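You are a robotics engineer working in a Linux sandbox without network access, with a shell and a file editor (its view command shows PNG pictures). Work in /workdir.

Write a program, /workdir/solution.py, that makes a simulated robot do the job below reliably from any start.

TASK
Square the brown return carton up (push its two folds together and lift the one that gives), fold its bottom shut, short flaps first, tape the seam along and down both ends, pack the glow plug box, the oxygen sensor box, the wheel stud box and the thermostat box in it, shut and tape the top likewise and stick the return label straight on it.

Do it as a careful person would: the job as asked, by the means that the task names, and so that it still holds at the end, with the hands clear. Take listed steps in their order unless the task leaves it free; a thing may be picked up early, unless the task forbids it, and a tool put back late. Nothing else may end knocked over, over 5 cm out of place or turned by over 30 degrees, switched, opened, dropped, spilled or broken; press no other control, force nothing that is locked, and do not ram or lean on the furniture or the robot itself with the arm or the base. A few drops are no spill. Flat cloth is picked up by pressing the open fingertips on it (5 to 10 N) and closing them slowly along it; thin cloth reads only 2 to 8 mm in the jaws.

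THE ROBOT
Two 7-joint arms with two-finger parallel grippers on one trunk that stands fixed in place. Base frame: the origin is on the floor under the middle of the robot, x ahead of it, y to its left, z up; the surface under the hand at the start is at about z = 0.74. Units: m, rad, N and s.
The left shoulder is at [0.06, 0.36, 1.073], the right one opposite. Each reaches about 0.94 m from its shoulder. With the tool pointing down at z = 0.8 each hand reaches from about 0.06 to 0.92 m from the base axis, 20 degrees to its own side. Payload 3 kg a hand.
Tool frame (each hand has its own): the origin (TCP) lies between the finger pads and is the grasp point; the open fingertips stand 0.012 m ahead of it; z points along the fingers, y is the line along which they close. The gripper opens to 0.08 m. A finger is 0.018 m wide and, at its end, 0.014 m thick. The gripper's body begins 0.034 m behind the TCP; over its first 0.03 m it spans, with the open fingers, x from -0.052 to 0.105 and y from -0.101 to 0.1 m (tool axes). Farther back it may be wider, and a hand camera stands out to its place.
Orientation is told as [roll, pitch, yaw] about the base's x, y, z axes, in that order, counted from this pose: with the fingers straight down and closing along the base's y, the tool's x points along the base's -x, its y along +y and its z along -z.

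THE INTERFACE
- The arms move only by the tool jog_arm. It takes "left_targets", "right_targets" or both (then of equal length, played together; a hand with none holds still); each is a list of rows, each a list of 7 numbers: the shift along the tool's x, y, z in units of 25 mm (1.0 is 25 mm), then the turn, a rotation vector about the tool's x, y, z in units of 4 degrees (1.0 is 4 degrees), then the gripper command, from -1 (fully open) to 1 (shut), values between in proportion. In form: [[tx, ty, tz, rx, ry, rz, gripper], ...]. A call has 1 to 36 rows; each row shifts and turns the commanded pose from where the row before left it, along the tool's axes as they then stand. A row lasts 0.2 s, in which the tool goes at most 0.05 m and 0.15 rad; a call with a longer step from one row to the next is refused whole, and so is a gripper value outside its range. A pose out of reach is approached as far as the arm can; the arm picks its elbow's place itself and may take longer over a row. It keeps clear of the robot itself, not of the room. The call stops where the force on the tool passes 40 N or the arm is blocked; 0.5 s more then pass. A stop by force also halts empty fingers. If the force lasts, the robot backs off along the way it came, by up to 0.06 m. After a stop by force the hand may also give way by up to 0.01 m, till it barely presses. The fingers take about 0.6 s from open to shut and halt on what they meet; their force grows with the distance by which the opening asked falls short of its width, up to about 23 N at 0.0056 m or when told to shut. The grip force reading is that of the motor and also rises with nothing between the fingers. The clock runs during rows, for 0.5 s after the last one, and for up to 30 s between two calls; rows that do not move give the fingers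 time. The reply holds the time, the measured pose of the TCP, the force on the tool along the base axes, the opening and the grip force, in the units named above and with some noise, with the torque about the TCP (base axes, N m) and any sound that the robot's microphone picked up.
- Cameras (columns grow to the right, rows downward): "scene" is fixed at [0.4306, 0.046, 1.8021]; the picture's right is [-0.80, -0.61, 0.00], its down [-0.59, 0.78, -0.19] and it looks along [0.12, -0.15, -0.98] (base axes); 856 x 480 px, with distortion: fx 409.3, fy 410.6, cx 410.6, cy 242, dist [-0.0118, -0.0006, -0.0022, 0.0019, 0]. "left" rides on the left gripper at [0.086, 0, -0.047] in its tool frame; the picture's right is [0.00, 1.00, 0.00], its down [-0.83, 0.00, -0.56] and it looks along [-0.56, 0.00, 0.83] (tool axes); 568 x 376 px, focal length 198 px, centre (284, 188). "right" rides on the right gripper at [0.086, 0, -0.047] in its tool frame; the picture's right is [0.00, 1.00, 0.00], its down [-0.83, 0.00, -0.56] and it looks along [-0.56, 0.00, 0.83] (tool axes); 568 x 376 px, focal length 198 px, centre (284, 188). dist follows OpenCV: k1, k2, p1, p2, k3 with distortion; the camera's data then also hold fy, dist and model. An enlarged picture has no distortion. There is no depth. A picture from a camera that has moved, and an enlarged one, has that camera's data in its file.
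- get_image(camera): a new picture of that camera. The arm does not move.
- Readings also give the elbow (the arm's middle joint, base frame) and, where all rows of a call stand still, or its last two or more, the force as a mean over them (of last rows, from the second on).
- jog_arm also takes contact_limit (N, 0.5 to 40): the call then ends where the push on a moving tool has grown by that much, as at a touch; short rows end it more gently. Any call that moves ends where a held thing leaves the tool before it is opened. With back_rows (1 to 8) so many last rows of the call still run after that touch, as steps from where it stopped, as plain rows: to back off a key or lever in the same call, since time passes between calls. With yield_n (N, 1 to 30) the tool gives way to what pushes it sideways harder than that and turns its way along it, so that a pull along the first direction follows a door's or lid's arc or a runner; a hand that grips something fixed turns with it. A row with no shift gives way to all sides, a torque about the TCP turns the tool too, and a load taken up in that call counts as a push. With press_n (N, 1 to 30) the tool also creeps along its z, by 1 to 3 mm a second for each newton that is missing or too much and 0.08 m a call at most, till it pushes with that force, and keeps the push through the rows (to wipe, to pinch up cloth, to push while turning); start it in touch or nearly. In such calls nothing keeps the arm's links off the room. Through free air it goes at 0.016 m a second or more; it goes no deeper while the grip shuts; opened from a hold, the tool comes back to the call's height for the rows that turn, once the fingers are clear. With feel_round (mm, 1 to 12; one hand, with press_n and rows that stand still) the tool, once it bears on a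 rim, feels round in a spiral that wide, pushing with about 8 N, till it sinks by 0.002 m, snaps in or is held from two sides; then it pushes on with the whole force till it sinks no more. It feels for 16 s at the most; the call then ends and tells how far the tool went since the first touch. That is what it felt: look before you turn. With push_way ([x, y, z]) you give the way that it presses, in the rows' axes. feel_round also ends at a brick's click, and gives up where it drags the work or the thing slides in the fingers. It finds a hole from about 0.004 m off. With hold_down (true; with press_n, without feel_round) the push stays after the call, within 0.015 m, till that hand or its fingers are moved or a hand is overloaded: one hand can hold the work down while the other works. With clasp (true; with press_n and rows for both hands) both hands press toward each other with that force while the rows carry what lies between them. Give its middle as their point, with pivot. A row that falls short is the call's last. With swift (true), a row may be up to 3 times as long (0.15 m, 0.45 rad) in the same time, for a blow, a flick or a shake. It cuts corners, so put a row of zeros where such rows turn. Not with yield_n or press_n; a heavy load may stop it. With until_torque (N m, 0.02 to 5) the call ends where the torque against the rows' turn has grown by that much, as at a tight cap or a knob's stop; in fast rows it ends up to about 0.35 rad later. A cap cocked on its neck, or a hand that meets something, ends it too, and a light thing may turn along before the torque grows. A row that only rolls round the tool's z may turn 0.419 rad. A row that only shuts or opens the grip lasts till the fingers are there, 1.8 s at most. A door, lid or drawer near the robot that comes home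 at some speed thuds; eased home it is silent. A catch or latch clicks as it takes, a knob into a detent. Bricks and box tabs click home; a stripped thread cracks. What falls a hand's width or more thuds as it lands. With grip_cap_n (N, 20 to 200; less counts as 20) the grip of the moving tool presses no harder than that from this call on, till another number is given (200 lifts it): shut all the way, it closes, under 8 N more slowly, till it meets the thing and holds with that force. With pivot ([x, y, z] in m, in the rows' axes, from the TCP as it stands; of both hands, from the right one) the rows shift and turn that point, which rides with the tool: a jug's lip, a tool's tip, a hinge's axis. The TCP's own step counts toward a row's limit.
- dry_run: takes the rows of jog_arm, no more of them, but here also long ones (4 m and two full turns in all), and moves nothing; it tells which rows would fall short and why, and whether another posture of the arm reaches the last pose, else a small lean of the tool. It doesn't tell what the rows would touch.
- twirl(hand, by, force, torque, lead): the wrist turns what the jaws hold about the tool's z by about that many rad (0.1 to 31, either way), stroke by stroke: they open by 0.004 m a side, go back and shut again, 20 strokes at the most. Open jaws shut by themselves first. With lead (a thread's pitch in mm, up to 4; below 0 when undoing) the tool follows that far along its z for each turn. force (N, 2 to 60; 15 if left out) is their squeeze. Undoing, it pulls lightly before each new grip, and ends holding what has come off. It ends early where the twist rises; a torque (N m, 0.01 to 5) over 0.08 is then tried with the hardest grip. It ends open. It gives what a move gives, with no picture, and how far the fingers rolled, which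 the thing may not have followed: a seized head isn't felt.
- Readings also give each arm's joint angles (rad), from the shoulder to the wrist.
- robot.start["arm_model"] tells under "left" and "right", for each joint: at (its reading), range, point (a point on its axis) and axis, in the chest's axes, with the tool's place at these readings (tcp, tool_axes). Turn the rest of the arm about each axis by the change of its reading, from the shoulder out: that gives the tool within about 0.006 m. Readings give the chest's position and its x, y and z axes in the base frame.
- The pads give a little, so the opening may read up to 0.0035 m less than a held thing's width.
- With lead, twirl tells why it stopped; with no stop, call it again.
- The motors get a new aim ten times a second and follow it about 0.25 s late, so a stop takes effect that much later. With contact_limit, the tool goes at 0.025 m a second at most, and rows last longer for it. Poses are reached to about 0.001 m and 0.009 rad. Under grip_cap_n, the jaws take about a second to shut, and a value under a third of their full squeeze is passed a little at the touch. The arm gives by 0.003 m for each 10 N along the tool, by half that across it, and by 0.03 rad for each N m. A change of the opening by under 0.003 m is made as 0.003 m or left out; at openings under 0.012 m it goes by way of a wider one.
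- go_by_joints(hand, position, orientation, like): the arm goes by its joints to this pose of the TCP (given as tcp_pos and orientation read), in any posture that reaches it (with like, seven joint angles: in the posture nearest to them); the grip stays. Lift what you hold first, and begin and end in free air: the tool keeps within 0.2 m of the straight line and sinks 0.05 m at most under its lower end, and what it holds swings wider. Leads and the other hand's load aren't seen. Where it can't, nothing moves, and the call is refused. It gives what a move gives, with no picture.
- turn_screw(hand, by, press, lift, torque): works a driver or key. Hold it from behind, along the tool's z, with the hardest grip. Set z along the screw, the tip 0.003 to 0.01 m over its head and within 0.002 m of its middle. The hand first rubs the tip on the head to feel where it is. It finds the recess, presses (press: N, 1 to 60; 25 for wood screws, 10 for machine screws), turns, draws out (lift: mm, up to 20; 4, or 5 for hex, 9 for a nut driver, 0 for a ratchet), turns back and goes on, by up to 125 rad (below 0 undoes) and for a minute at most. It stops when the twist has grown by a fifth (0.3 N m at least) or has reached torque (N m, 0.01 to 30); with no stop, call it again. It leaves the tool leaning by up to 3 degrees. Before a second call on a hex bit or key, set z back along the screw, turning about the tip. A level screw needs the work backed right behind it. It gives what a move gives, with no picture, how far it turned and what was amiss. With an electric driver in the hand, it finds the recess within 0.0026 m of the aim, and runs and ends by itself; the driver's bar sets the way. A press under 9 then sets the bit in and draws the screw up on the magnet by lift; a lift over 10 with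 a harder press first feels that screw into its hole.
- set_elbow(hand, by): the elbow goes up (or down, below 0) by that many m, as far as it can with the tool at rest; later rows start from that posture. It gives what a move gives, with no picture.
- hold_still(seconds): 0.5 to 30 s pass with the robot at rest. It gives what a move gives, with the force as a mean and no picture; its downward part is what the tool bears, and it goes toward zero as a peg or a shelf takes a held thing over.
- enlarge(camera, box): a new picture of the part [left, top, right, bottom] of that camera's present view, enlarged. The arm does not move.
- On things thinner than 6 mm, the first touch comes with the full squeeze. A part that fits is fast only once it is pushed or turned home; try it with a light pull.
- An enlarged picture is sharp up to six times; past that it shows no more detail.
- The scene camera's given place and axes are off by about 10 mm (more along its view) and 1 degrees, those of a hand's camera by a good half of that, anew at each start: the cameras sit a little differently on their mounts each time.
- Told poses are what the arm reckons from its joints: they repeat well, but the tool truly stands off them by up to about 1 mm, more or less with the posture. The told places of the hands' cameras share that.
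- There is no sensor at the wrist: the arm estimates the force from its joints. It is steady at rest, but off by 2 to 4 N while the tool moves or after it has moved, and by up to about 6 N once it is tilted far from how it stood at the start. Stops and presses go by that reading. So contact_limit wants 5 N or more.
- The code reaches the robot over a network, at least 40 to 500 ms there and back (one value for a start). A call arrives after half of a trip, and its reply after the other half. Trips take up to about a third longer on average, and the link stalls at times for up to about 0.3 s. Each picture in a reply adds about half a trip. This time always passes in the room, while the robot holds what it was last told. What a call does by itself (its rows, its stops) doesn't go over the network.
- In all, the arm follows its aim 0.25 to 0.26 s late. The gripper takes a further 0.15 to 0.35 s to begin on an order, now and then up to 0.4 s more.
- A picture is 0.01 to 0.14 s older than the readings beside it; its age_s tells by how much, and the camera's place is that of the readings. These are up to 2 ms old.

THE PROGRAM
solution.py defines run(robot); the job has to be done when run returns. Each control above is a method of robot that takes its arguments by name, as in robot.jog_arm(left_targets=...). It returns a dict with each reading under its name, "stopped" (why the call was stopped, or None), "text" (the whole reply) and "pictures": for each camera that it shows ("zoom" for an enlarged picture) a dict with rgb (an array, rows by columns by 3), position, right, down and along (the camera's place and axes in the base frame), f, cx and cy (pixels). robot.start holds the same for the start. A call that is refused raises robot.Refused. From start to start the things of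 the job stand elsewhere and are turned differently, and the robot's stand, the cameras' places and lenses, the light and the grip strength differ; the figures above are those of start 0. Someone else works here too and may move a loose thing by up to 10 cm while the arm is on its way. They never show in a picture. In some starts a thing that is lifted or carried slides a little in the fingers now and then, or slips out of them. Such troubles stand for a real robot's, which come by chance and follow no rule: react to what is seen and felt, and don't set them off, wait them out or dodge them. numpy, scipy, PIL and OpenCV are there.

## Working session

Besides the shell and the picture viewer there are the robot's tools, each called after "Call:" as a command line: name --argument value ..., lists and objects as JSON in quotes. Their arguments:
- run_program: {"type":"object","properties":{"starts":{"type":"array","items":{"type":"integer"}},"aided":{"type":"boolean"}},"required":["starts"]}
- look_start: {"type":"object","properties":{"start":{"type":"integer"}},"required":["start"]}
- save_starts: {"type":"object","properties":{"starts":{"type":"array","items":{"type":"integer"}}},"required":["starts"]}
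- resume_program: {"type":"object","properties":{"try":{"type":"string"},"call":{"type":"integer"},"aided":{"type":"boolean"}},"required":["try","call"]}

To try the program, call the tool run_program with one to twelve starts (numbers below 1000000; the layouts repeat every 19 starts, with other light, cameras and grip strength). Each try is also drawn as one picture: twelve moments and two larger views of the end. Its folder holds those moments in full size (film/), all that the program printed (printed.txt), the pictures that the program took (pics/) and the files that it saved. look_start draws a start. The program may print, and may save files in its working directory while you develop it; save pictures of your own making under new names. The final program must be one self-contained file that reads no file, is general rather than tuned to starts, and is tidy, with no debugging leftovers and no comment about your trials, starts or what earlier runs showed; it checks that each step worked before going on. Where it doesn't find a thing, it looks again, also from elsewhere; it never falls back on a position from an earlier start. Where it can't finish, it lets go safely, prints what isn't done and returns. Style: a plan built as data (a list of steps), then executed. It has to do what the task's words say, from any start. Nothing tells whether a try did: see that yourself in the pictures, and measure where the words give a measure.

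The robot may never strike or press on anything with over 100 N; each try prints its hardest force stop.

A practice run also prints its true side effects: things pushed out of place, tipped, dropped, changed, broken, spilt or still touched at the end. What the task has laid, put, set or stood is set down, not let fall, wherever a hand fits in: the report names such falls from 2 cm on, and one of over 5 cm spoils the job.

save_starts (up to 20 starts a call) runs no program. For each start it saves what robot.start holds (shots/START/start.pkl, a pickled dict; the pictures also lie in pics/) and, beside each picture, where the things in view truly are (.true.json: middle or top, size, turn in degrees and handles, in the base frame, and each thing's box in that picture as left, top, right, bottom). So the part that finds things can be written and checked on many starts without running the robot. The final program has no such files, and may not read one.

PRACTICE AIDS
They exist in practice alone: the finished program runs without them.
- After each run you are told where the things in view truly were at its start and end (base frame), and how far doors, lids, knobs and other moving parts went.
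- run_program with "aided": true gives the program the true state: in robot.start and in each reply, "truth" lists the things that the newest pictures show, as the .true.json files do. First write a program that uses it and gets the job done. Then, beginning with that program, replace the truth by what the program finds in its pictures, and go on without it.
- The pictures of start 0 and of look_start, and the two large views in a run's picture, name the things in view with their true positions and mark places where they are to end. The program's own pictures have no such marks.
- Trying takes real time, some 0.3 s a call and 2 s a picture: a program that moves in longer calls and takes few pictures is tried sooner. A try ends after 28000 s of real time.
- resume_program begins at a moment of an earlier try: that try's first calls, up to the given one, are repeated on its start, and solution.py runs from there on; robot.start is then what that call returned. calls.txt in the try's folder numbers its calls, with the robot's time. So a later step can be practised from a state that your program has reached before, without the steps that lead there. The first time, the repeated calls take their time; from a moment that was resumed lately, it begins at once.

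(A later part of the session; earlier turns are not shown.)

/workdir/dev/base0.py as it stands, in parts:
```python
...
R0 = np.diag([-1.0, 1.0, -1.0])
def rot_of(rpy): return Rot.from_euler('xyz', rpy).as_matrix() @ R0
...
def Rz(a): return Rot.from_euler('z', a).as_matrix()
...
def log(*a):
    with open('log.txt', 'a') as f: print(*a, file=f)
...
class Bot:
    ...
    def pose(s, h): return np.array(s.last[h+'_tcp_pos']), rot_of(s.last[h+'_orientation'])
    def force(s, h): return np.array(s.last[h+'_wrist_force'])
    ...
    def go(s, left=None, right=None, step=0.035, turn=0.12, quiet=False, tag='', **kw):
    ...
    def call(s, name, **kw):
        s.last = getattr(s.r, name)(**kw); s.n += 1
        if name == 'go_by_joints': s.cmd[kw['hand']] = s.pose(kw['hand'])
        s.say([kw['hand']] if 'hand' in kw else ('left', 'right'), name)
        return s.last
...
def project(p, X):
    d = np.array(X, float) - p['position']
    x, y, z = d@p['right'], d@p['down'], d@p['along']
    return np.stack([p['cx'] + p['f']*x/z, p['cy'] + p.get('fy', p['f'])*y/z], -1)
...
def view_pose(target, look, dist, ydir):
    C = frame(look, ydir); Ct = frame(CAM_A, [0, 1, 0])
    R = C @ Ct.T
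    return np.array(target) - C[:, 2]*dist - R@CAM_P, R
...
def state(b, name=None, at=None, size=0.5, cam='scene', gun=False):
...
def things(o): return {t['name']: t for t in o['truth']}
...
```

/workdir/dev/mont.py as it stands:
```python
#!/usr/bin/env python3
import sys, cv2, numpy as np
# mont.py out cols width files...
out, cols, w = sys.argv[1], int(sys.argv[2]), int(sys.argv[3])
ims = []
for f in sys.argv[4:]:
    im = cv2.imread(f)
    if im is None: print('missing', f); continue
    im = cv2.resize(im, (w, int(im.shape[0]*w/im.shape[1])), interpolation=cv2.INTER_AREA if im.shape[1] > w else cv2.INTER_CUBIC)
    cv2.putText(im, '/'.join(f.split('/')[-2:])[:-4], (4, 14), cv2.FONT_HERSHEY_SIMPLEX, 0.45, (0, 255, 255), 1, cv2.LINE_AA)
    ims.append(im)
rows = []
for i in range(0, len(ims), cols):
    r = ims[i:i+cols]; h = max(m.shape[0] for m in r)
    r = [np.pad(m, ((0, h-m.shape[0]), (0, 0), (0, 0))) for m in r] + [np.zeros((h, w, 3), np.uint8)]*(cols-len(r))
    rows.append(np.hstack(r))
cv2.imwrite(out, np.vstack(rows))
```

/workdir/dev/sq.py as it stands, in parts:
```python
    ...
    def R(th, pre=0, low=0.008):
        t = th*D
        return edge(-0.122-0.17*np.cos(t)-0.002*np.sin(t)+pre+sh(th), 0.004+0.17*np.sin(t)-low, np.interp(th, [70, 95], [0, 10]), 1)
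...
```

```bash
cd /workdir
cat > dev/layouts.py <<'E'
import json,glob,numpy as np,cv2,pickle
rows=[]
tiles=[]
for s in range(19):
    T={}
    for f in glob.glob(f'/workdir/shots/{s}/pics/*.true.json'):
        for t in json.load(open(f))['things']: T[t['name']]=t
    c=T['brown return carton']; g=T.get('red tape gun'); fd=T.get('label feeder')
    print(s,'carton',c['centre'][:2],c['yaw'],'gun',g and (g['centre'][:2],g['yaw'],g['handles'][0][:2]),'feeder',fd and (fd['centre'][:2],fd['yaw']), [n for n in T if 'carton' not in n and n not in ('red tape gun','label feeder','return label','glow plug box','oxygen sensor box','wheel stud box','thermostat box')])
    im=np.full((330,400,3),255,np.uint8)
    def P(x,y): return (int((0.55-y)*280),int((1.2-x)*280))
    def rect(cx,cy,sx,sy,yaw,col):
        a=np.radians(yaw); R=np.array([[np.cos(a),-np.sin(a)],[np.sin(a),np.cos(a)]])
        pts=[P(*(np.array([cx,cy])+R@np.array([i*sx/2,j*sy/2]))) for i,j in((1,1),(1,-1),(-1,-1),(-1,1))]
        cv2.polylines(im,[np.array(pts)],True,col,1)
    a=np.radians(c['yaw']+90); o=np.array(c['centre'][:2])+np.array([np.sin(a),-np.cos(a)])*0.085
    rect(*o,0.272,0.41,c['yaw']+90,(0,80,160))
    for n,col in(('glow plug box',(0,160,0)),('oxygen sensor box',(255,0,0)),('wheel stud box',(0,140,255)),('thermostat box',(0,200,200)),('label feeder',(0,0,0)),('red tape gun',(0,0,255))):
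        if n in T: rect(*T[n]['centre'][:2],*T[n]['size'][:2],T[n]['yaw'],col)
    for y in(0.36,-0.36): cv2.circle(im,P(0.06,y),4,(0,0,0),-1)
    for x in (0.4,0.6,0.8): cv2.line(im,P(x,0.55),P(x,0.5),(0,0,0))
    cv2.putText(im,str(s),(5,20),0,0.6,(0,0,0)); cv2.rectangle(im,(0,0),(399,329),(200,200,200))
    tiles.append(im)
tiles.append(np.full_like(im,255))
cv2.imwrite('/workdir/view/a.png',np.vstack([np.hstack(tiles[i:i+5]) for i in range(0,20,5)]))
E
python dev/layouts.py
```

```text
0 carton [0.6, -0.165] -90.0 gun ([0.613, -0.588], 5.0, [0.522, -0.613]) feeder ([0.731, 0.095], -90.0) []
1 carton [0.7, -0.065] -90.0 gun ([0.714, -0.488], 5.0, [0.622, -0.513]) feeder None []
2 carton [0.501, -0.104] -84.0 gun None feeder ([0.716, 0.109], -97.0) ['leaflet']
3 carton [0.626, -0.242] -102.0 gun None feeder ([0.663, 0.042], -74.0) []
4 carton [0.552, -0.264] -87.0 gun None feeder ([0.747, 0.01], -74.0) []
5 carton [0.683, -0.201] -89.0 gun None feeder ([0.752, 0.127], -117.0) []
6 carton [0.404, -0.193] -87.0 gun ([0.463, -0.588], 5.0, [0.372, -0.613]) feeder ([0.581, 0.095], -90.0) ['water pump box', 'leaflet']
7 carton [0.631, -0.091] -91.0 gun None feeder ([0.656, 0.126], -69.0) ['water pump box']
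8 carton [0.742, -0.166] -93.0 gun None feeder ([0.9, 0.039], -105.0) []
9 carton [0.6, -0.115] -90.0 gun None feeder ([0.731, 0.145], -90.0) []
10 carton [0.69, -0.203] -74.0 gun None feeder ([0.856, 0.094], -88.0) []
11 carton [0.448, -0.119] -76.0 gun ([0.633, -0.507], 32.0, [0.563, -0.571]) feeder ([0.712, 0.07], -118.0) ['leaflet']
12 carton [0.596, -0.26] -98.0 gun None feeder ([0.815, -0.007], -116.0) []
13 carton [0.702, -0.158] -113.0 gun None feeder ([0.877, 0.108], -86.0) []
14 carton [0.567, -0.111] -81.0 gun ([0.691, -0.468], 24.0, [0.613, -0.522]) feeder None []Traceback (most recent call last):
  File "/workdir/dev/layouts.py", line 8, in <module>
    c=T['brown return carton']; g=T.get('red tape gun'); fd=T.get('label feeder')
      ~^^^^^^^^^^^^^^^^^^^^^^^
KeyError: 'brown return carton'
```

View /workdir/view/a.png

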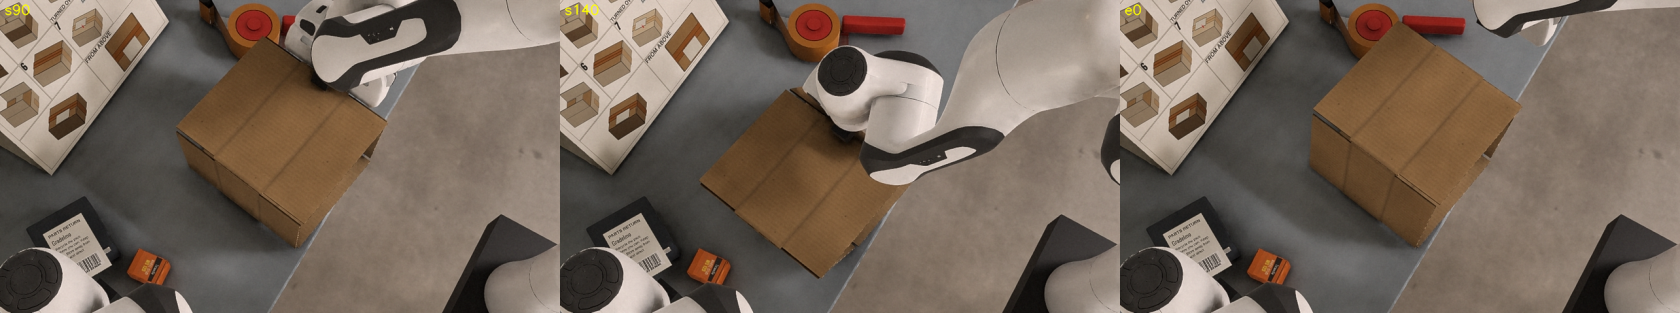

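```bash
cd /workdir; for d in runs/002* runs/003* runs/004*; do echo $d; ls $d | tr '\n' ' '; echo; done; ls view
```

```text
runs/002_start0
calls.txt feeder0.pkl feeder0.png feeder1.pkl feeder1.png feeder_s.pkl feeder_s.png film film.png gun0.pkl gun0.png gun1.pkl gun1.png gun2.pkl gun2.png gun_s.pkl gun_s.png pics poster.pkl poster.png poster1.pkl poster1.png poster2.pkl poster2.png printed.txt solution.py 
runs/003_start0
calls.txt f0.pkl f0.png f0_full.pkl f0_full.png film film.png g0.pkl g0.png g0_full.pkl g0_full.png g1.pkl g1.png g1_full.pkl g1_full.png g2.pkl g2.png g2_full.pkl g2_full.png g3.pkl g3.png g3_full.pkl g3_full.png g4.pkl g4.png g4_full.pkl g4_full.png p0.pkl p0.png p1.pkl p1.png p2.pkl p2.png p3.pkl p3.png p4.pkl p4.png p5.pkl p5.png p6.pkl p6.png p7.pkl p7.png p8.pkl p8.png pf.pkl pf.png pics printed.txt solution.py 
runs/004_start0
calls.txt film film.png h0.pkl h0.png h1.pkl h1.png h2.pkl h2.png h3.pkl h3.png h4.pkl h4.png h5.pkl h5.png pics printed.txt solution.py 
a.png
b.png
s0.png
s1.png
```

```bash
cd /workdir/runs/003_start0; /workdir/dev/mont.py /workdir/view/a.png 3 600 g0.png g1.png g2.png g3.png g4.png ../002_start0/gun_s.png; grep -n "g[0-4]'" solution.py | head; sed -n '/^def run/,$p' solution.py
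```

```text
94:    zoom_at(b, 'right', 'g0', tip, 50)
96:    zoom_at(b, 'right', 'g1', tip, 50)
98:    zoom_at(b, 'right', 'g2', tip, 50)
103:    zoom_at(b, 'right', 'g3', tip, 50)
105:    zoom_at(b, 'right', 'g4', tip, 50)
def run(robot):
    b = Bot(robot)
    b.go(right=([0.70, -0.25, 1.03], rot_of([0, -15*D, 0])))
    b.go(right=([0.80, -0.25, 1.03], rot_of([0, -15*D, 0])))
    p = b.pic('right', 'pf')
    k = 0
    for y in (-0.39, -0.25, -0.11):
        for (x, z) in ((0.99, 0.92), (0.94, 0.84), (0.90, 0.78)):
            u, v = project(p, [x, y, z])
            b.pic('right', f'p{k}', [u-75, v-50, u+75, v+50]); k += 1
    tip = np.array([0.745, -0.60, 0.77])
    b.go(right=([0.70, -0.5, 1.0], rot_of([0, 0, 0])))
    b.go(right=view_pose(tip, [0, 0, -1], 0.2, [0, 1, 0]))
    zoom_at(b, 'right', 'g0', tip, 50)
    b.go(right=view_pose(tip, [0, 0.7, -0.7], 0.2, [0, 1, 0]))
    zoom_at(b, 'right', 'g1', tip, 50)
    b.go(right=view_pose(tip, [0, -0.7, -0.7], 0.2, [0, -1, 0.0]) if False else view_pose(tip, [0, -0.7, -0.7], 0.2, [0, 1, -1]))
    zoom_at(b, 'right', 'g2', tip, 50)
    b.go(right=([0.72, -0.6, 0.95], rot_of([0, 0, 0])))
    b.go(right=([0.78, -0.6, 0.92], rot_of([0, 0, 90*D])))
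    b.go(right=([0.78, -0.6, 0.92], rot_of([0, 0, 150*D])))
    b.go(right=view_pose(tip, [-0.6, 0.3, -0.7], 0.2, [-0.5, -1, 0]))
    zoom_at(b, 'right', 'g3', tip, 50)
    b.go(right=view_pose(tip+[-0.05,0,0], [0, 0.85, -0.5], 0.22, [-1, 0, 0]))
    zoom_at(b, 'right', 'g4', tip, 50)
    lab = np.array([0.68, 0.095, 0.81])
    b.go(left=([0.65, 0.2, 1.0], rot_of([0, 0, -90*D])))
    b.go(left=view_pose(lab, [0, -0.9, -0.4], 0.22, [1, 0, 0]))
    zoom_at(b, 'left', 'f0', lab, 60)
```

View /workdir/view/a.png

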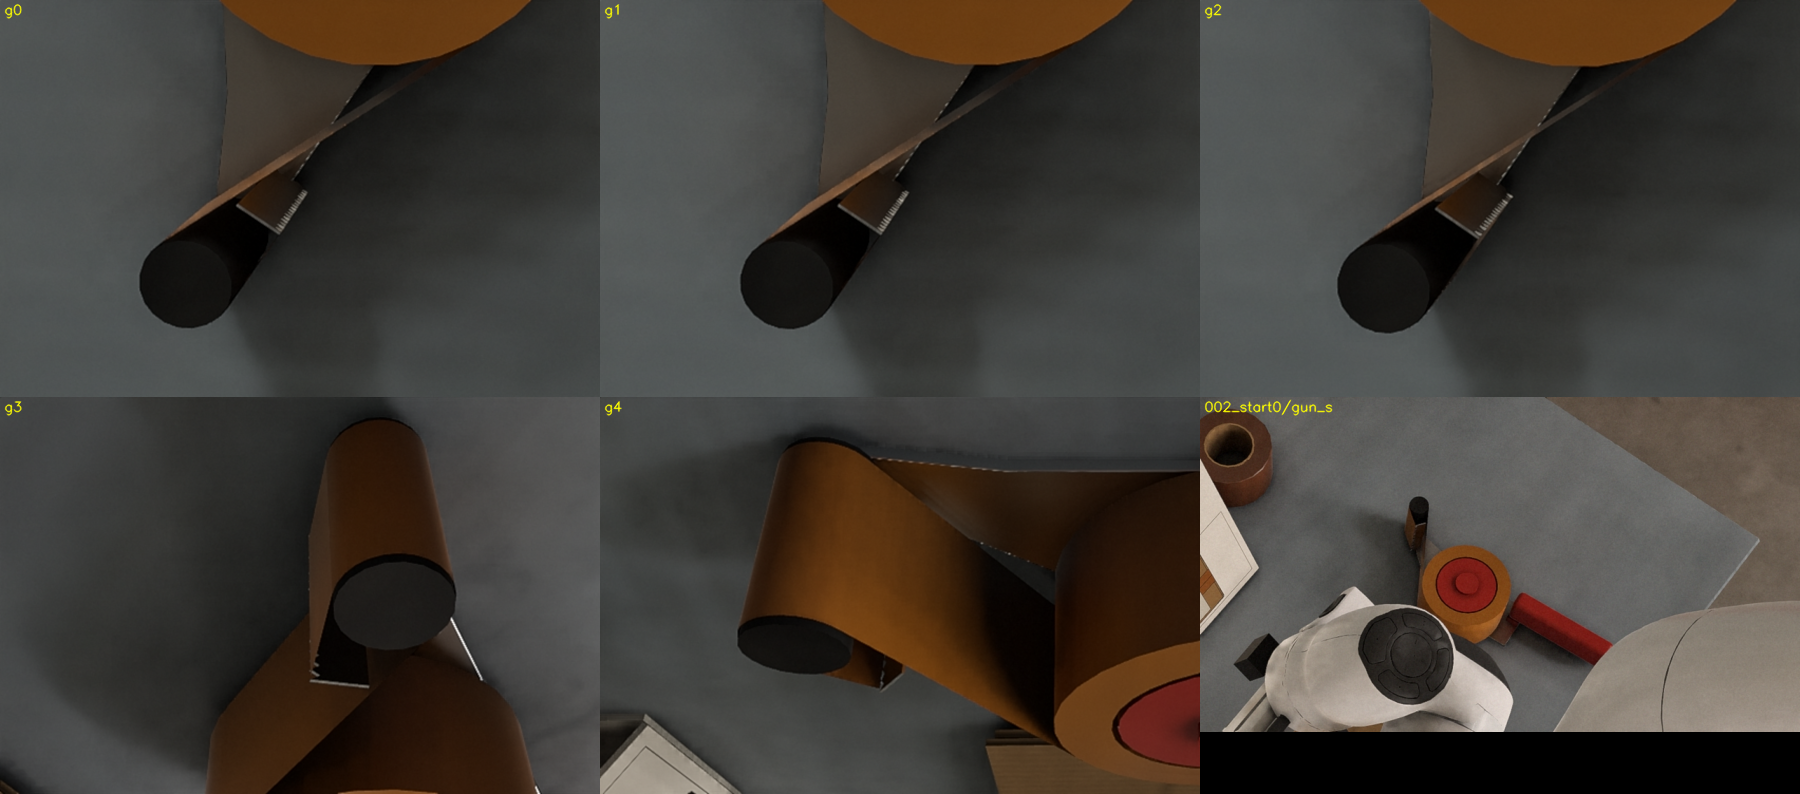

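```bash
cd /workdir; cat > dev/ortho.py <<'E'
import numpy as np, cv2, pickle, sys
sys.path.insert(0,'/workdir/dev')
from base0 import project
def ortho(p, o, ex, ey, W, H, res, grid=0.01):
    u,v=np.meshgrid((np.arange(W)-W/2)*res,(np.arange(H)-H/2)*res)
    X=np.array(o)+u[...,None]*np.array(ex)+v[...,None]*np.array(ey)
    m=project(p,X).astype(np.float32)
    im=cv2.remap(np.ascontiguousarray(p['rgb'][:,:,::-1]),m[...,0],m[...,1],cv2.INTER_CUBIC)
    im=np.clip(255*(im/255.)**0.7,0,255).astype(np.uint8)
    if grid:
        k=grid/res
        for i in range(-100,100):
            x=int(round(W/2+i*k)); y=int(round(H/2+i*k))
            big=i%5==0
            if 0<=x<W:
                cv2.line(im,(x,0),(x,14 if big else 6),(0,255,255))
                if big: cv2.putText(im,str(int(round(i*grid*1000))),(x-10,28),0,0.4,(0,255,255))
            if 0<=y<H:
                cv2.line(im,(0,y),(14 if big else 6,y),(0,255,255))
                if big: cv2.putText(im,str(int(round(-i*grid*1000))),(16,y+4),0,0.4,(0,255,255))
            for j in range(-100,100,5):
                yy=int(round(H/2+j*k))
                if big and 0<=x<W and 0<=yy<H: cv2.drawMarker(im,(x,yy),(0,255,255),cv2.MARKER_CROSS,5)
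    return im
E
cat > /tmp/t.py <<'E'
import sys; sys.path.insert(0,'/workdir/dev')
from ortho import *
ims=[]
a=np.radians(5); ex=[np.cos(a),np.sin(a),0]; ey=[np.sin(a),-np.cos(a),0]
for f,z in (('002_start0/gun0',0.797),('002_start0/gun1',0.797),('003_start0/g0_full',0.797),('002_start0/gun_s',0.797)):
    p,_=pickle.load(open(f'/workdir/runs/{f}.pkl','rb')); print(p['position'],p['along'],p['f'])
    ims.append(ortho(p,[0.613,-0.588,z],ex,ey,900,450,0.0004))
cv2.imwrite('/workdir/view/a.png',np.vstack([np.hstack(ims[:2]),np.hstack(ims[2:])]))
E
python /tmp/t.py
```

```text
[ 0.5347 -0.5803  0.9988] [ 0.5642  0.0013 -0.8256] 197.7
[ 0.5616 -0.5791  0.9792] [ 0.1664 -0.0022 -0.9861] 197.7
[ 0.6927 -0.5626  1.0016] [ 0.2296 -0.0019 -0.9733] 197.7
[0.4306 0.046  1.8021] [ 0.1179 -0.1546 -0.9809] 1308.8
```

View /workdir/view/a.png

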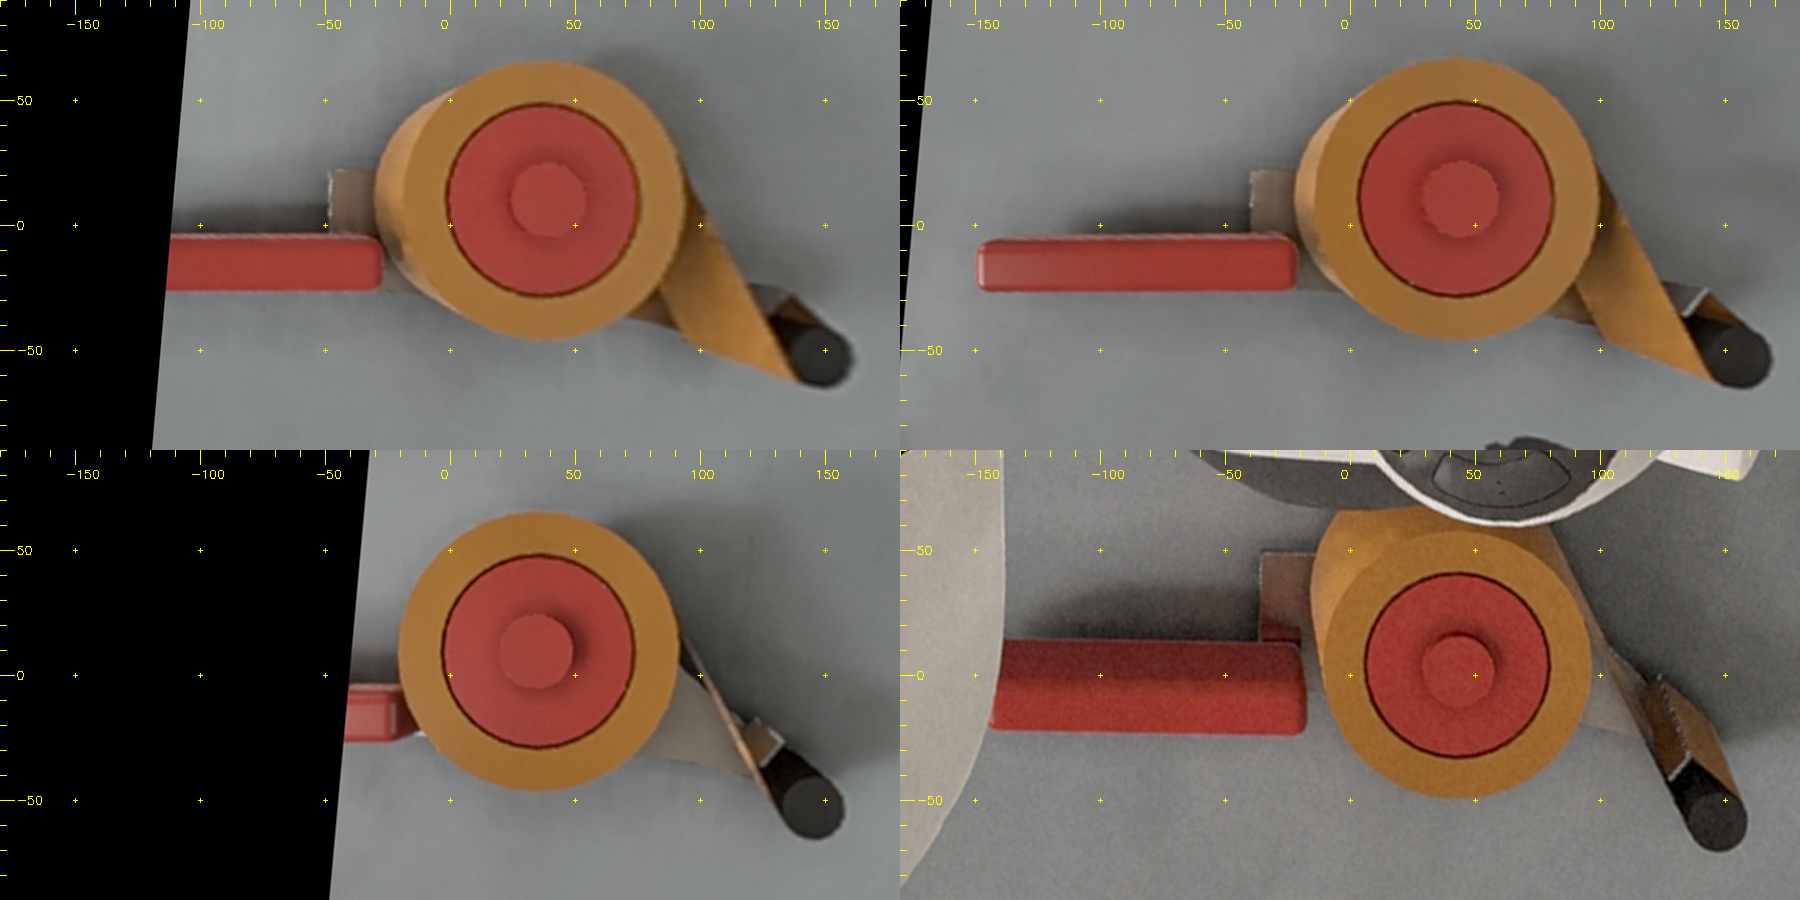

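```bash
cd /workdir; cat > dev/kin.py <<'E'
import numpy as np, pickle, sys
sys.path.insert(0,'/workdir/dev')
from base0 import *
S0=pickle.load(open('/workdir/shots/0/start.pkl','rb'))
M=S0['arm_model']
CH=np.array([0,0,1.0731])
if __name__=='__main__':
    import pprint; pprint.pprint(M['right'],width=200)
    print([k for k in S0])
E
python dev/kin.py
```

```text
{'at': [0.01902, -0.06021, 0.00105, 2.32809, 0.0, 0.87354, 0.02007],
 'axis': [[0.0, 0.0, 1.0], [-0.019, 0.9998, 0.0], [-0.0601, -0.0011, 0.9982], [-0.0201, 0.9998, -0.0001], [0.7666, 0.0153, -0.642], [-0.0201, 0.9998, -0.0001], [0.0002, -0.0001, -1.0]],
 'point': [[0.06, -0.36, 0.0], [0.06, -0.36, 0.0], [0.041, -0.3604, 0.3154], [0.1233, -0.3587, 0.3204], [0.4706, -0.3517, 0.1371], [0.4706, -0.3517, 0.1371], [0.5586, -0.35, 0.0301]],
 'range': [[-2.86234, 2.86234], [-1.72788, 1.72788], [-2.86234, 2.86234], [0.10472, 3.03687], [-2.86234, 2.86234], [-0.57596, 3.12414], [-3.64774, 2.07694]],
 'slides': [False, False, False, False, False, False, False],
 'tcp': [0.5587, -0.35, -0.0699],
 'tool_axes': [[-1.0, 0.0, -0.0002], [0.0, 1.0, -0.0001], [0.0002, -0.0001, -1.0]]}
['stopped', 'text', 't', 'left_tcp_pos', 'left_orientation', 'left_wrist_force', 'left_ft_torque', 'left_finger_gap', 'left_gripper_force', 'left_joint angles', 'left_elbow', 'right_tcp_pos', 'right_orientation', 'right_wrist_force', 'right_ft_torque', 'right_finger_gap', 'right_gripper_force', 'right_joint angles', 'right_elbow', 'chest position', 'chest axes', 'pictures', 'arm_model']
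```

```bash
cd /workdir; cat > dev/kin.py <<'E'
import numpy as np, pickle, sys
sys.path.insert(0,'/workdir/dev')
from base0 import *
S0=pickle.load(open('/workdir/shots/0/start.pkl','rb'))
M=S0['arm_model']
CH=np.array([0,0,1.0731])
def rod(a,t):
    K=np.array([[0,-a[2],a[1]],[a[2],0,-a[0]],[-a[1],a[0],0]])
    return np.eye(3)+np.sin(t)*K+(1-np.cos(t))*K@K
class Arm:
    def __init__(s,h):
        m=M[h]; s.at=np.array(m['at']); s.ax=np.array(m['axis']); s.ax/=np.linalg.norm(s.ax,axis=1)[:,None]
        s.pt=np.array(m['point'])+CH; s.rng=np.array(m['range']); s.tcp=np.array(m['tcp'])+CH; s.R=Rot.from_matrix(np.array(m['tool_axes']).T).as_matrix()
    def fk(s,q):
        R=np.eye(3); t=np.zeros(3); A=[];P=[]
        for i in range(7):
            a=R@s.ax[i]; p=R@s.pt[i]+t; A.append(a); P.append(p)
            Q=rod(a,q[i]-s.at[i]); R=Q@R; t=Q@(t-p)+p
        return R@s.tcp+t, R@s.R, np.array(A), np.array(P)
    def ik(s,p,R,q0,it=60,home=0.05):
        q=np.array(q0,float); mid=s.at
        for k in range(it):
            x,Q,A,P=s.fk(q)
            e=np.r_[p-x,0.3*Rot.from_matrix(R@Q.T).as_rotvec()]
            J=np.vstack([np.cross(A,x-P).T,0.3*A.T])
            Ji=J.T@np.linalg.inv(J@J.T+1e-5*np.eye(6))
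            lo=q-s.rng[:,0]; hi=s.rng[:,1]-q
            g=np.maximum(0,0.4-lo)-np.maximum(0,0.4-hi)+home*(mid-q)*np.array([1,1,1,0,0,0,0])
            dq=Ji@e+(np.eye(7)-Ji@J)@g*(0.5 if k<it-8 else 0)
            dq*=min(1,0.3/np.abs(dq).max()) if np.abs(dq).max()>0 else 1
            q=np.clip(q+dq,s.rng[:,0],s.rng[:,1])
        x,Q,A,P=s.fk(q)
        err=np.linalg.norm(p-x)+0.3*np.linalg.norm(Rot.from_matrix(R@Q.T).as_rotvec())
        return q,err,min((q-s.rng[:,0]).min(),(s.rng[:,1]-q).min()),P
    def path(s,poses,q0=None,n=6,show=True):
        q=s.at.copy() if q0 is None else np.array(q0); p0,R0_,_,_=s.fk(q); worst=0
        for w in poses:
            p,R=np.array(w[0],float),w[1]; rv=Rot.from_matrix(R0_.T@R).as_rotvec(); me=0
            for i in range(1,n+1):
                q,err,mar,P=s.ik(p0+(p-p0)*i/n,R0_@Rot.from_rotvec(rv*i/n).as_matrix(),q,it=14); me=max(me,err)
            worst=max(worst,me)
            if show: print(np.round(p,2),'q',np.round(q,2),'err %.3f margin %.2f'%(me,mar),'elbow',np.round(P[3],2),'wrist',np.round(P[4],2))
            p0,R0_=p,R
        return q,worst
ARM={h:Arm(h) for h in('left','right')}
E
cat > dev/gun.py <<'E'
ROLLER = np.array([0.1415, -0.0505, 0.0]); GRIP = np.array([-0.050, -0.017, -0.002])
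def gun_axes(d, psi):
    d = np.array(d, float); up = np.array([0, 0, 1.0]); c, s = np.cos(psi*D), np.sin(psi*D)
    gx = -(c*up + s*d); gy = -c*d + s*up
    return np.column_stack([gx, gy, np.cross(gx, gy)])
def gun_pose(roller, d, psi):
    G = gun_axes(d, psi)
    return (np.array(roller) + G@(GRIP-ROLLER), G@R0, 1)
E
cat > /tmp/t.py <<'E'
import sys; sys.path.insert(0,'/workdir/dev')
from kin import *
exec(open('/workdir/dev/gun.py').read())
d=[-1,0,0]
for xc,yc in((0.6,-0.15),(0.7,-0.1),(0.5,-0.25)):
  print(xc,yc)
  ARM['right'].path([([0.56,-0.6,0.77],rot_of([0,0,5*D])),([0.56,-0.6,1.05],rot_of([0,0,5*D])),gun_pose([xc+0.14,yc-0.2,1.0],d,0),gun_pose([xc+0.14,yc,0.88],d,0),gun_pose([xc+0.14,yc,0.95],d,30),gun_pose([xc-0.14,yc,0.95],d,60),gun_pose([xc-0.14,yc,0.80],d,90)])
E
python /tmp/t.py
```

```text
0.6 -0.15
[ 0.56 -0.6   0.77] q [-0.31  0.57 -0.12  2.17  0.16  0.41 -0.65] err 0.000 margin 0.87 elbow [ 0.28 -0.44  1.3 ] wrist [ 0.49 -0.55  0.98]
[ 0.56 -0.6   1.05] q [-0.22  0.04 -0.23  2.07  0.01  1.03 -0.54] err 0.000 margin 0.96 elbow [ 0.15 -0.4   1.39] wrist [ 0.48 -0.56  1.26]
[ 0.77 -0.35  1.19] q [-0.31  0.71  0.02  1.17  1.46  1.85  1.25] err 0.000 margin 0.83 elbow [ 0.32 -0.44  1.26] wrist [ 0.69 -0.56  1.22]
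[ 0.77 -0.15  1.07] q [-0.02  0.72  0.04  1.41  1.56  1.55  1.  ] err 0.000 margin 1.00 elbow [ 0.33 -0.36  1.26] wrist [ 0.7  -0.36  1.12]
[ 0.67 -0.15  1.13] q [-0.    0.34  0.01  1.86  1.57  1.56  0.42] err 0.000 margin 1.18 elbow [ 0.24 -0.36  1.34] wrist [ 0.6  -0.36  1.18]
[ 0.31 -0.15  1.07] q [ 0.02 -0.64  0.01  3.04  1.59  1.56 -0.33] err 0.019 margin 0.00 elbow [-0.06 -0.36  1.38] wrist [ 0.26 -0.35  1.15]
[ 0.27 -0.15  0.83] q [ 0.02  0.49  0.    2.85  1.59  1.57 -1.77] err 0.030 margin 0.19 elbow [ 0.28 -0.36  1.31] wrist [ 0.29 -0.36  0.92]
0.7 -0.1
[ 0.56 -0.6   0.77] q [-0.31  0.57 -0.12  2.17  0.16  0.41 -0.65] err 0.000 margin 0.87 elbow [ 0.28 -0.44  1.3 ] wrist [ 0.49 -0.55  0.98]
[ 0.56 -0.6   1.05] q [-0.22  0.04 -0.23  2.07  0.01  1.03 -0.54] err 0.000 margin 0.96 elbow [ 0.15 -0.4   1.39] wrist [ 0.48 -0.56  1.26]
[ 0.87 -0.3   1.19] q [-0.58  1.32  1.35  0.71  0.28  1.46  1.63] err 0.065 margin 0.40 elbow [ 0.36 -0.46  1.13] wrist [ 0.75 -0.5   1.18]
[ 0.87 -0.1   1.07] q [-0.18  1.57  1.57  0.47 -0.    1.28  1.57] err 0.031 margin 0.15 elbow [ 0.39 -0.34  1.07] wrist [ 0.78 -0.31  1.07]
[ 0.77 -0.1   1.13] q [-0.57  0.93  1.04  1.42  0.94  1.06  0.68] err 0.000 margin 0.80 elbow [ 0.33 -0.45  1.23] wrist [ 0.69 -0.31  1.16]
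[ 0.41 -0.1   1.07] q [-0.59 -0.34  0.75  2.74  1.81  1.67 -0.37] err 0.000 margin 0.30 elbow [ 0.05 -0.29  1.39] wrist [ 0.36 -0.31  1.14]
[ 0.37 -0.1   0.83] q [-0.18  0.56  0.32  2.61  1.67  1.4  -1.59] err 0.000 margin 0.43 elbow [ 0.29 -0.38  1.3 ] wrist [ 0.37 -0.31  0.92]
0.5 -0.25
[ 0.56 -0.6   0.77] q [-0.31  0.57 -0.12  2.17  0.16  0.41 -0.65] err 0.000 margin 0.87 elbow [ 0.28 -0.44  1.3 ] wrist [ 0.49 -0.55  0.98]
[ 0.56 -0.6   1.05] q [-0.22  0.04 -0.23  2.07  0.01  1.03 -0.54] err 0.000 margin 0.96 elbow [ 0.15 -0.4   1.39] wrist [ 0.48 -0.56  1.26]
[ 0.67 -0.45  1.19] q [-0.39  0.51 -0.15  1.47  1.41  2.08  1.1 ] err 0.000 margin 0.98 elbow [ 0.26 -0.46  1.31] wrist [ 0.6  -0.66  1.23]
[ 0.67 -0.25  1.07] q [-0.11  0.45 -0.07  1.84  1.48  1.72  0.84] err 0.000 margin 1.20 elbow [ 0.27 -0.39  1.32] wrist [ 0.61 -0.46  1.13]
[ 0.57 -0.25  1.13] q [-0.11  0.1  -0.1   2.19  1.44  1.74  0.32] err 0.000 margin 0.85 elbow [ 0.17 -0.38  1.38] wrist [ 0.51 -0.46  1.19]
[ 0.21 -0.25  1.07] q [-0.71 -1.11 -0.15  3.04  0.97  2.12 -0.2 ] err 0.157 margin 0.00 elbow [-0.13 -0.21  1.29] wrist [ 0.15 -0.48  1.23]
[ 0.17 -0.25  0.83] q [-0.62  0.53  0.01  2.99  0.99  1.35 -1.88] err 0.166 margin 0.05 elbow [ 0.25 -0.49  1.3 ] wrist [ 0.2  -0.46  0.92]
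```

```bash
cd /workdir/dev; cat >> gun.py <<'E'
def gun_log(b, name=None, at=None, size=0.4, cam='scene'):
    S = state(b, name, at, size, cam)
    g = S.get('red tape gun')
    if g:
        p, R = b.pose('right')
        log('      gun in tool: centre', np.round(R.T@(np.array(g['centre'])-p)*1000).tolist(), 'handle', np.round(R.T@(np.array(g['handles'][0])-p)*1000).tolist(), 'foot', g['foot_top_z'])
    for n, t in S.items():
        if 'tape' in n and 'gun' not in n and 'roll' not in n: log('      ', t)
    return S
def take_gun(b, g):
    G = Rz(g['yaw']*D); p = np.array(g['centre']) + G@GRIP; R = G@R0
    b.go(right=[(p+[0, 0, 0.2], R, -0.3), (p+[0, 0, 0.04], R)], quiet=True)
    b.go(right=(p, R), step=0.012)
    b.go(right=(p, R, 1), tag='shut')
    b.gun_home = (p, R)
    b.go(right=(p+[0, 0, 0.03], R), step=0.008, tag='lift')
E
cat > e2.py <<'E'
def run(robot):
    b = Bot(robot)
    T = things(robot.start)
    take_gun(b, T['red tape gun'])
    gun_log(b, 'a0', b.pose('right')[0]+[0.08, 0, 0])
    p, R = b.gun_home
    b.go(right=(p+[0, 0, 0.28], R), step=0.025); gun_log(b)
    b.call('hold_still', seconds=2); gun_log(b)
    d = [-1, 0, 0]
    b.go(right=gun_pose([0.68, -0.36, 0.86], d, 0), turn=0.1, tag='use'); gun_log(b, 'a1', [0.68, -0.36, 0.95], 0.5)
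    b.call('hold_still', seconds=1)
    b.go(left=view_pose([0.68, -0.36, 0.9], [0, -1, -0.3], 0.3, [1, 0, 0]))
    gun_log(b, 'a2', cam='left')
    Rl = Rz(-90*D)@rot_of([0, -15*D, 0])
    b.go(left=[([0.62, -0.17, 0.85], Rl, -1), ([0.62, -0.17, 0.775], Rl)])
    b.go(left=([0.62, -0.17, 0.755], Rl), contact_limit=12, tag='hold')
    b.go(right=gun_pose([0.68, -0.36, 0.785], d, 0), step=0.02, tag='near')
    for z in (0.772, 0.768, 0.765, 0.762):
        b.go(right=gun_pose([0.68, -0.36, z], d, 0), step=0.003, tag=f'z{z}')
        b.call('hold_still', seconds=0.5)
        if b.force('right')[2] > 5: break
    gun_log(b, 'a3', [0.64, -0.36, 0.79], 0.2, cam='left')
    for x in (0.66, 0.62, 0.55):
        b.go(right=gun_pose([x, -0.36, z], d, 0), step=0.01, tag=f'x{x}')
        gun_log(b, f'x{x}', [0.62, -0.36, 0.79], 0.2, cam='left')
    gun_log(b, 'a4', [0.62, -0.36, 0.76], 0.4)
    b.go(right=gun_pose([0.53, -0.36, z+0.03], d, 0), step=0.01, tag='up')
    gun_log(b, 'a5', [0.58, -0.36, 0.79], 0.2, cam='left')
    for psi in (-15, -30, -45):
        b.go(right=gun_pose([0.53, -0.36, z+0.03], d, psi), turn=0.05, step=0.01, tag=f'psi{psi}')
        gun_log(b, f'p{psi}', [0.58, -0.36, 0.79], 0.2, cam='left')
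    b.go(right=gun_pose([0.52, -0.36, z+0.10], d, -45), step=0.01, tag='up')
    gun_log(b, 'a6', [0.58, -0.36, 0.79], 0.25, cam='left')
    gun_log(b, 'a7', [0.62, -0.36, 0.76], 0.4)
E
cat base0.py gun.py e2.py > ../solution.py
```

```text
(no output)
```

Call:
run_program --starts '[0]' --aided true

```text
start 0: the program ran to its end; ended at 79 s after 54 calls; force stops 0; side effects: pr carton left is still touched; pr gun is still touched; picture: runs/014_start0/film.png
truly, at the start (base frame, m): brown return carton middle [0.6, -0.165, 0.742], turned -90.0 degrees; glow plug box middle [0.655, 0.221, 0.754], turned 79.0 degrees; brown return carton inside top [0.555, -0.165, 0.828], turned -90.0 degrees; oxygen sensor box middle [0.597, 0.029, 0.762], turned 47.0 degrees; wheel stud box middle [0.492, 0.152, 0.76], turned 50.0 degrees; thermostat box middle [0.486, 0.035, 0.765], turned 131.0 degrees; return label middle [0.705, 0.095, 0.815], turned -90.0 degrees; brown return carton back wall middle [0.6, -0.335, 0.752], turned to 178.0 degrees (shut 90.0, open 0.0); brown return carton back bottom flap middle [0.506, -0.335, 0.752], turned to 0.0 degrees (shut 90.0, open 0.0); brown return carton back top flap middle [0.694, -0.335, 0.752], turned to 0.0 degrees (shut 90.0, open 0.0); brown return carton front bottom flap middle [0.506, -0.165, 0.742], turned to 0.0 degrees (shut 90.0, open 0.0); label feeder middle [0.731, 0.095, 0.777], turned -90.0 degrees; brown return carton left wall middle [0.6, -0.13, 0.749], turned to 2.0 degrees (shut 90.0, open 0.0); red tape gun middle [0.613, -0.588, 0.769], turned 5.0 degrees; brown return carton left bottom flap middle [0.51, -0.13, 0.749], turned to 0.0 degrees (shut 90.0, open 0.0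); brown return carton front top flap middle [0.694, -0.165, 0.742], turned to 0.0 degrees (shut 90.0, open 0.0)
truly, at the end (base frame, m): glow plug box middle [0.655, 0.221, 0.754], turned 79.0 degrees; oxygen sensor box middle [0.597, 0.029, 0.762], turned 47.0 degrees; wheel stud box middle [0.492, 0.152, 0.76], turned 50.0 degrees; return label middle [0.705, 0.095, 0.815], turned -90.0 degrees; brown return carton left wall middle [0.601, -0.131, 0.749], turned to 2.0 degrees (shut 90.0, open 0.0); red tape gun middle [0.657, -0.342, 0.926], turned 152.0 degrees; brown return carton front top flap middle [0.695, -0.166, 0.742], turned to -0.0 degrees (shut 90.0, open 0.0); brown return carton left top flap middle [0.691, -0.131, 0.748], turned to 0.3 degrees (shut 90.0, open 0.0); brown return carton front bottom flap middle [0.507, -0.166, 0.742], turned to 0.0 degrees (shut 90.0, open 0.0); brown return carton left bottom flap middle [0.511, -0.131, 0.749], turned to 0.0 degrees (shut 90.0, open 0.0); brown return carton back wall middle [0.6, -0.336, 0.752], turned to 178.0 degrees (shut 90.0, open 0.0); brown return carton back top flap middle [0.694, -0.336, 0.752], turned to 0.0 degrees (shut 90.0, open 0.0); brown return carton back bottom flap middle [0.507, -0.336, 0.752], turned to 0.0 degrees (shut 90.0, open 0.0); label feeder middle [0.731, 0.095, 0.777], turned -90.0 degrees; leaflet middle [0.979, -0.25, 0.873], turned -90.0 degrees; parcel tape roll middle [1.0, -0.55, 0.764], turned -90.0 degrees
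truly, parts that move: brown return carton back wall turns from 90 (shut) to 0 (open) degrees: 178 at the start, 178 to 178 on the way, 178 at the end; brown return carton back bottom flap turns from 90 (shut) to 0 (open) degrees: 0 at the start, 0 to 0 on the way, 0 at the end; brown return carton back top flap turns from 90 (shut) to 0 (open) degrees: 0 at the start, 0 to 0 on the way, 0 at the end; brown return carton front bottom flap turns from 90 (shut) to 0 (open) degrees: 0 at the start, 0 to 0 on the way, 0 at the end; brown return carton left wall turns from 90 (shut) to 0 (open) degrees: 2 at the start, 2 to 2 on the way, 2 at the end; brown return carton left bottom flap turns from 90 (shut) to 0 (open) degrees: 0 at the start, 0 to 0 on the way, 0 at the end; brown return carton front top flap turns from 90 (shut) to 0 (open) degrees: 0 at the start, 0 to 0 on the way, -0 at the end; brown return carton left top flap turns from 90 (shut) to 0 (open) degrees: 0 at the start, 0 to 0.3 on the way, 0.3 at the end
```

```bash
cd /workdir/dev; ./L; ./M 4 480 a0 a1 a2 a3 x0.66 x0.62 x0.55 a4 a5 p-45 a6 a7
```

```text
#2  r e=[-0.1,0.5,0.1] a=0.2 F=[-1.2,-0.5,1.0] gap=0.052
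#3 shut r e=[-0.1,0.2,0.2] a=0.2 F=[-0.8,-0.7,1.4] gap=0.022
#4 lift r e=[-0.7,0.3,-0.7] a=0.3 F=[-0.5,-0.8,-2.5] gap=0.022
#6   S a0 bbf=0 btf=0 bw=178 lbf=0 ltf=0 lw=2 root=[0.6,-0.165,0.742] yaw=-90.0 tilt=0
      gun in tool: centre [-51.0, 17.0, 5.0] handle [42.0, -0.0, -9.0] foot [0.739, 0.842]
#7  r e=[0.0,0.2,-0.3] a=0.4 F=[-0.8,-1.1,-2.3] gap=0.022
#8   S None bbf=0 btf=0 bw=178 fbf=0 lbf=0 ltf=0 lw=2 root=[0.6,-0.165,0.742] yaw=-90.0 tilt=0
      gun in tool: centre [-48.0, 17.0, 17.0] handle [39.0, -1.0, -16.0] foot [0.947, 1.112]
#9 hold_still l e=[0.1,0.1,0.0] a=0.0 F=[-0.9,1.3,-2.5] gap=0.08
#9 hold_still r e=[-0.2,-0.0,-0.0] a=0.3 F=[0.6,-0.7,-2.6] gap=0.022
#10   S None bbf=0 btf=0 bw=178 fbf=0 lbf=0 ltf=0 lw=2 root=[0.6,-0.165,0.742] yaw=-90.0 tilt=0
      gun in tool: centre [-48.0, 17.0, 17.0] handle [40.0, -0.0, -16.0] foot [0.949, 1.112]
#11 use r e=[0.3,-0.3,-0.3] a=0.3 F=[-2.9,-0.3,-1.5] gap=0.022
#12   S a1 bbf=0 btf=0 bw=178 ftf=0 ltf=0 lw=2 root=[0.6,-0.165,0.742] yaw=-90.0 tilt=0
      gun in tool: centre [-48.0, 18.0, 16.0] handle [39.0, 0.0, -17.0] foot [0.849, 1.157]
#13 hold_still l e=[0.1,0.1,0.0] a=0.0 F=[-0.5,2.4,-2.1] gap=0.08
#13 hold_still r e=[0.7,-0.5,0.2] a=0.1 F=[-2.7,-1.0,-1.5] gap=0.022
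#14  l e=[-0.1,-0.1,0.3] a=0.3 F=[3.0,2.5,0.6] gap=0.08
#15   S a2 bbf=0 btf=0 bw=178 fbf=0 ftf=0 lbf=0 ltf=0 lw=2
      gun in tool: centre [-49.0, 17.0, 16.0] handle [39.0, 0.0, -17.0] foot [0.849, 1.156]
#16  l e=[-0.5,0.1,0.5] a=0.1 F=[-0.1,1.1,0.7] gap=0.08
#17 hold l e=[0.5,0.4,10.3] a=0.1 F=[-0.4,-0.2,0.6] gap=0.0799
   ! stopped in row 1 (left hand): the force on the tool changed by as much as was asked; the commanded pose now lies on the row's line, as far along as the tool got
#18 near r e=[0.6,0.2,-0.5] a=0.1 F=[-2.6,-1.2,-1.1] gap=0.022
#19 z0.772 r e=[0.6,0.1,-0.6] a=0.1 F=[-3.6,-0.9,-0.4] gap=0.022
#20 hold_still l e=[-0.1,-0.2,0.0] a=0.1 F=[-1.4,0.0,-0.2] gap=0.08
#20 hold_still r e=[0.6,0.1,-0.6] a=0.1 F=[-3.5,-0.9,-0.4] gap=0.022
#21 z0.768 r e=[0.6,-0.3,-0.9] a=0.1 F=[-3.4,-0.3,0.0] gap=0.022
#22 hold_still l e=[-0.1,-0.2,0.0] a=0.1 F=[-1.3,0.1,-0.3] gap=0.08
#22 hold_still r e=[0.6,-0.3,-0.7] a=0.1 F=[-3.3,-0.3,0.0] gap=0.022
#23 z0.765 r e=[1.1,-0.6,-1.2] a=0.1 F=[-3.1,-0.2,-0.3] gap=0.022
#24 hold_still l e=[-0.1,-0.2,0.0] a=0.0 F=[-1.1,0.0,-0.2] gap=0.08
#24 hold_still r e=[1.1,-0.6,-0.9] a=0.2 F=[-3.0,-0.2,-0.3] gap=0.022
#25 z0.762 r e=[0.7,-0.5,-0.6] a=0.1 F=[-3.9,-0.6,-0.6] gap=0.022
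#26 hold_still l e=[-0.1,-0.2,0.0] a=0.0 F=[-1.3,-0.1,-0.2] gap=0.08
#26 hold_still r e=[0.8,-0.6,-0.4] a=0.1 F=[-3.9,-0.6,-0.5] gap=0.022
#28   S a3 bbf=0 btf=0 bw=178 fbf=0 ftf=-0 lbf=0 ltf=0.3 lw=2
      gun in tool: centre [-49.0, 18.0, 17.0] handle [38.0, -0.0, -16.0] foot [0.75, 1.058]
#29 x0.66 r e=[0.9,-0.6,-0.4] a=0.1 F=[-2.6,-2.1,-2.0] gap=0.022
#31   S x0.66 bbf=0 btf=0 bw=178 fbf=0 ftf=0 lbf=0 ltf=0.3 lw=2
      gun in tool: centre [-49.0, 18.0, 17.0] handle [38.0, -0.0, -16.0] foot [0.75, 1.058]
#32 x0.62 r e=[0.6,-0.4,-0.7] a=0.1 F=[-2.6,-0.6,-0.8] gap=0.022
#34   S x0.62 bbf=0 btf=0 bw=178 fbf=0 ftf=-0 lbf=0 ltf=0.3 lw=2
      gun in tool: centre [-49.0, 18.0, 16.0] handle [39.0, -0.0, -17.0] foot [0.75, 1.058]
#35 x0.55 r e=[0.1,-0.5,-0.8] a=0.0 F=[-3.6,-0.1,-2.0] gap=0.022
#37   S x0.55 bbf=0 btf=0 bw=178 fbf=0 ftf=-0 lbf=0 ltf=0.3 lw=2
      gun in tool: centre [-49.0, 17.0, 16.0] handle [39.0, 0.0, -17.0] foot [0.75, 1.058]
#38   S a4 bbf=0 btf=0 bw=178 fbf=0 ftf=-0 lbf=0 ltf=0.3 lw=2
      gun in tool: centre [-49.0, 17.0, 16.0] handle [39.0, 0.0, -17.0] foot [0.75, 1.058]
#39 up r e=[1.0,-0.5,-0.6] a=0.1 F=[-5.1,-0.1,0.1] gap=0.022
#41   S a5 bbf=0 btf=0 bw=178 fbf=0 ftf=0 lbf=0 ltf=0.3 lw=2
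      gun in tool: centre [-49.0, 18.0, 16.0] handle [38.0, -1.0, -17.0] foot [0.78, 1.088]
#42 psi-15 r e=[0.3,0.1,-0.5] a=0.4 F=[-3.2,0.0,-1.4] gap=0.022
#44   S p-15 bbf=0 btf=0 bw=178 fbf=0 ftf=0 lbf=0 ltf=0.3 lw=2
      gun in tool: centre [-49.0, 17.0, 17.0] handle [39.0, 0.0, -16.0] foot [0.752, 1.081]
#45 psi-30 r e=[0.3,-0.4,-0.1] a=0.4 F=[-2.0,-1.0,-1.1] gap=0.022
#47   S p-30 bbf=0 btf=0 bw=178 fbf=0 ftf=0 lbf=0 ltf=0.3 lw=2
      gun in tool: centre [-49.0, 17.0, 16.0] handle [38.0, 0.0, -16.0] foot [0.726, 1.054]
#48 psi-45 r e=[0.6,0.4,-0.6] a=0.4 F=[-1.8,-1.4,0.5] gap=0.022
#50   S p-45 bbf=0 btf=0 bw=178 fbf=0 ftf=-0 lbf=0 ltf=0.3 lw=2
      gun in tool: centre [-49.0, 18.0, 17.0] handle [39.0, -0.0, -16.0] foot [0.703, 1.009]
#51 up r e=[0.2,0.0,-0.5] a=0.3 F=[-3.4,-0.3,-1.9] gap=0.022
#53   S a6 bbf=0 btf=0 bw=178 fbf=0 ftf=0 lbf=0 ltf=0.3 lw=2
      gun in tool: centre [-49.0, 17.0, 16.0] handle [39.0, 0.0, -16.0] foot [0.773, 1.079]
#54   S a7 bbf=0 btf=0 bw=178 fbf=0 ftf=0 lbf=0 ltf=0.3 lw=2
      gun in tool: centre [-49.0, 17.0, 16.0] handle [39.0, 0.0, -16.0] foot [0.773, 1.079]
```

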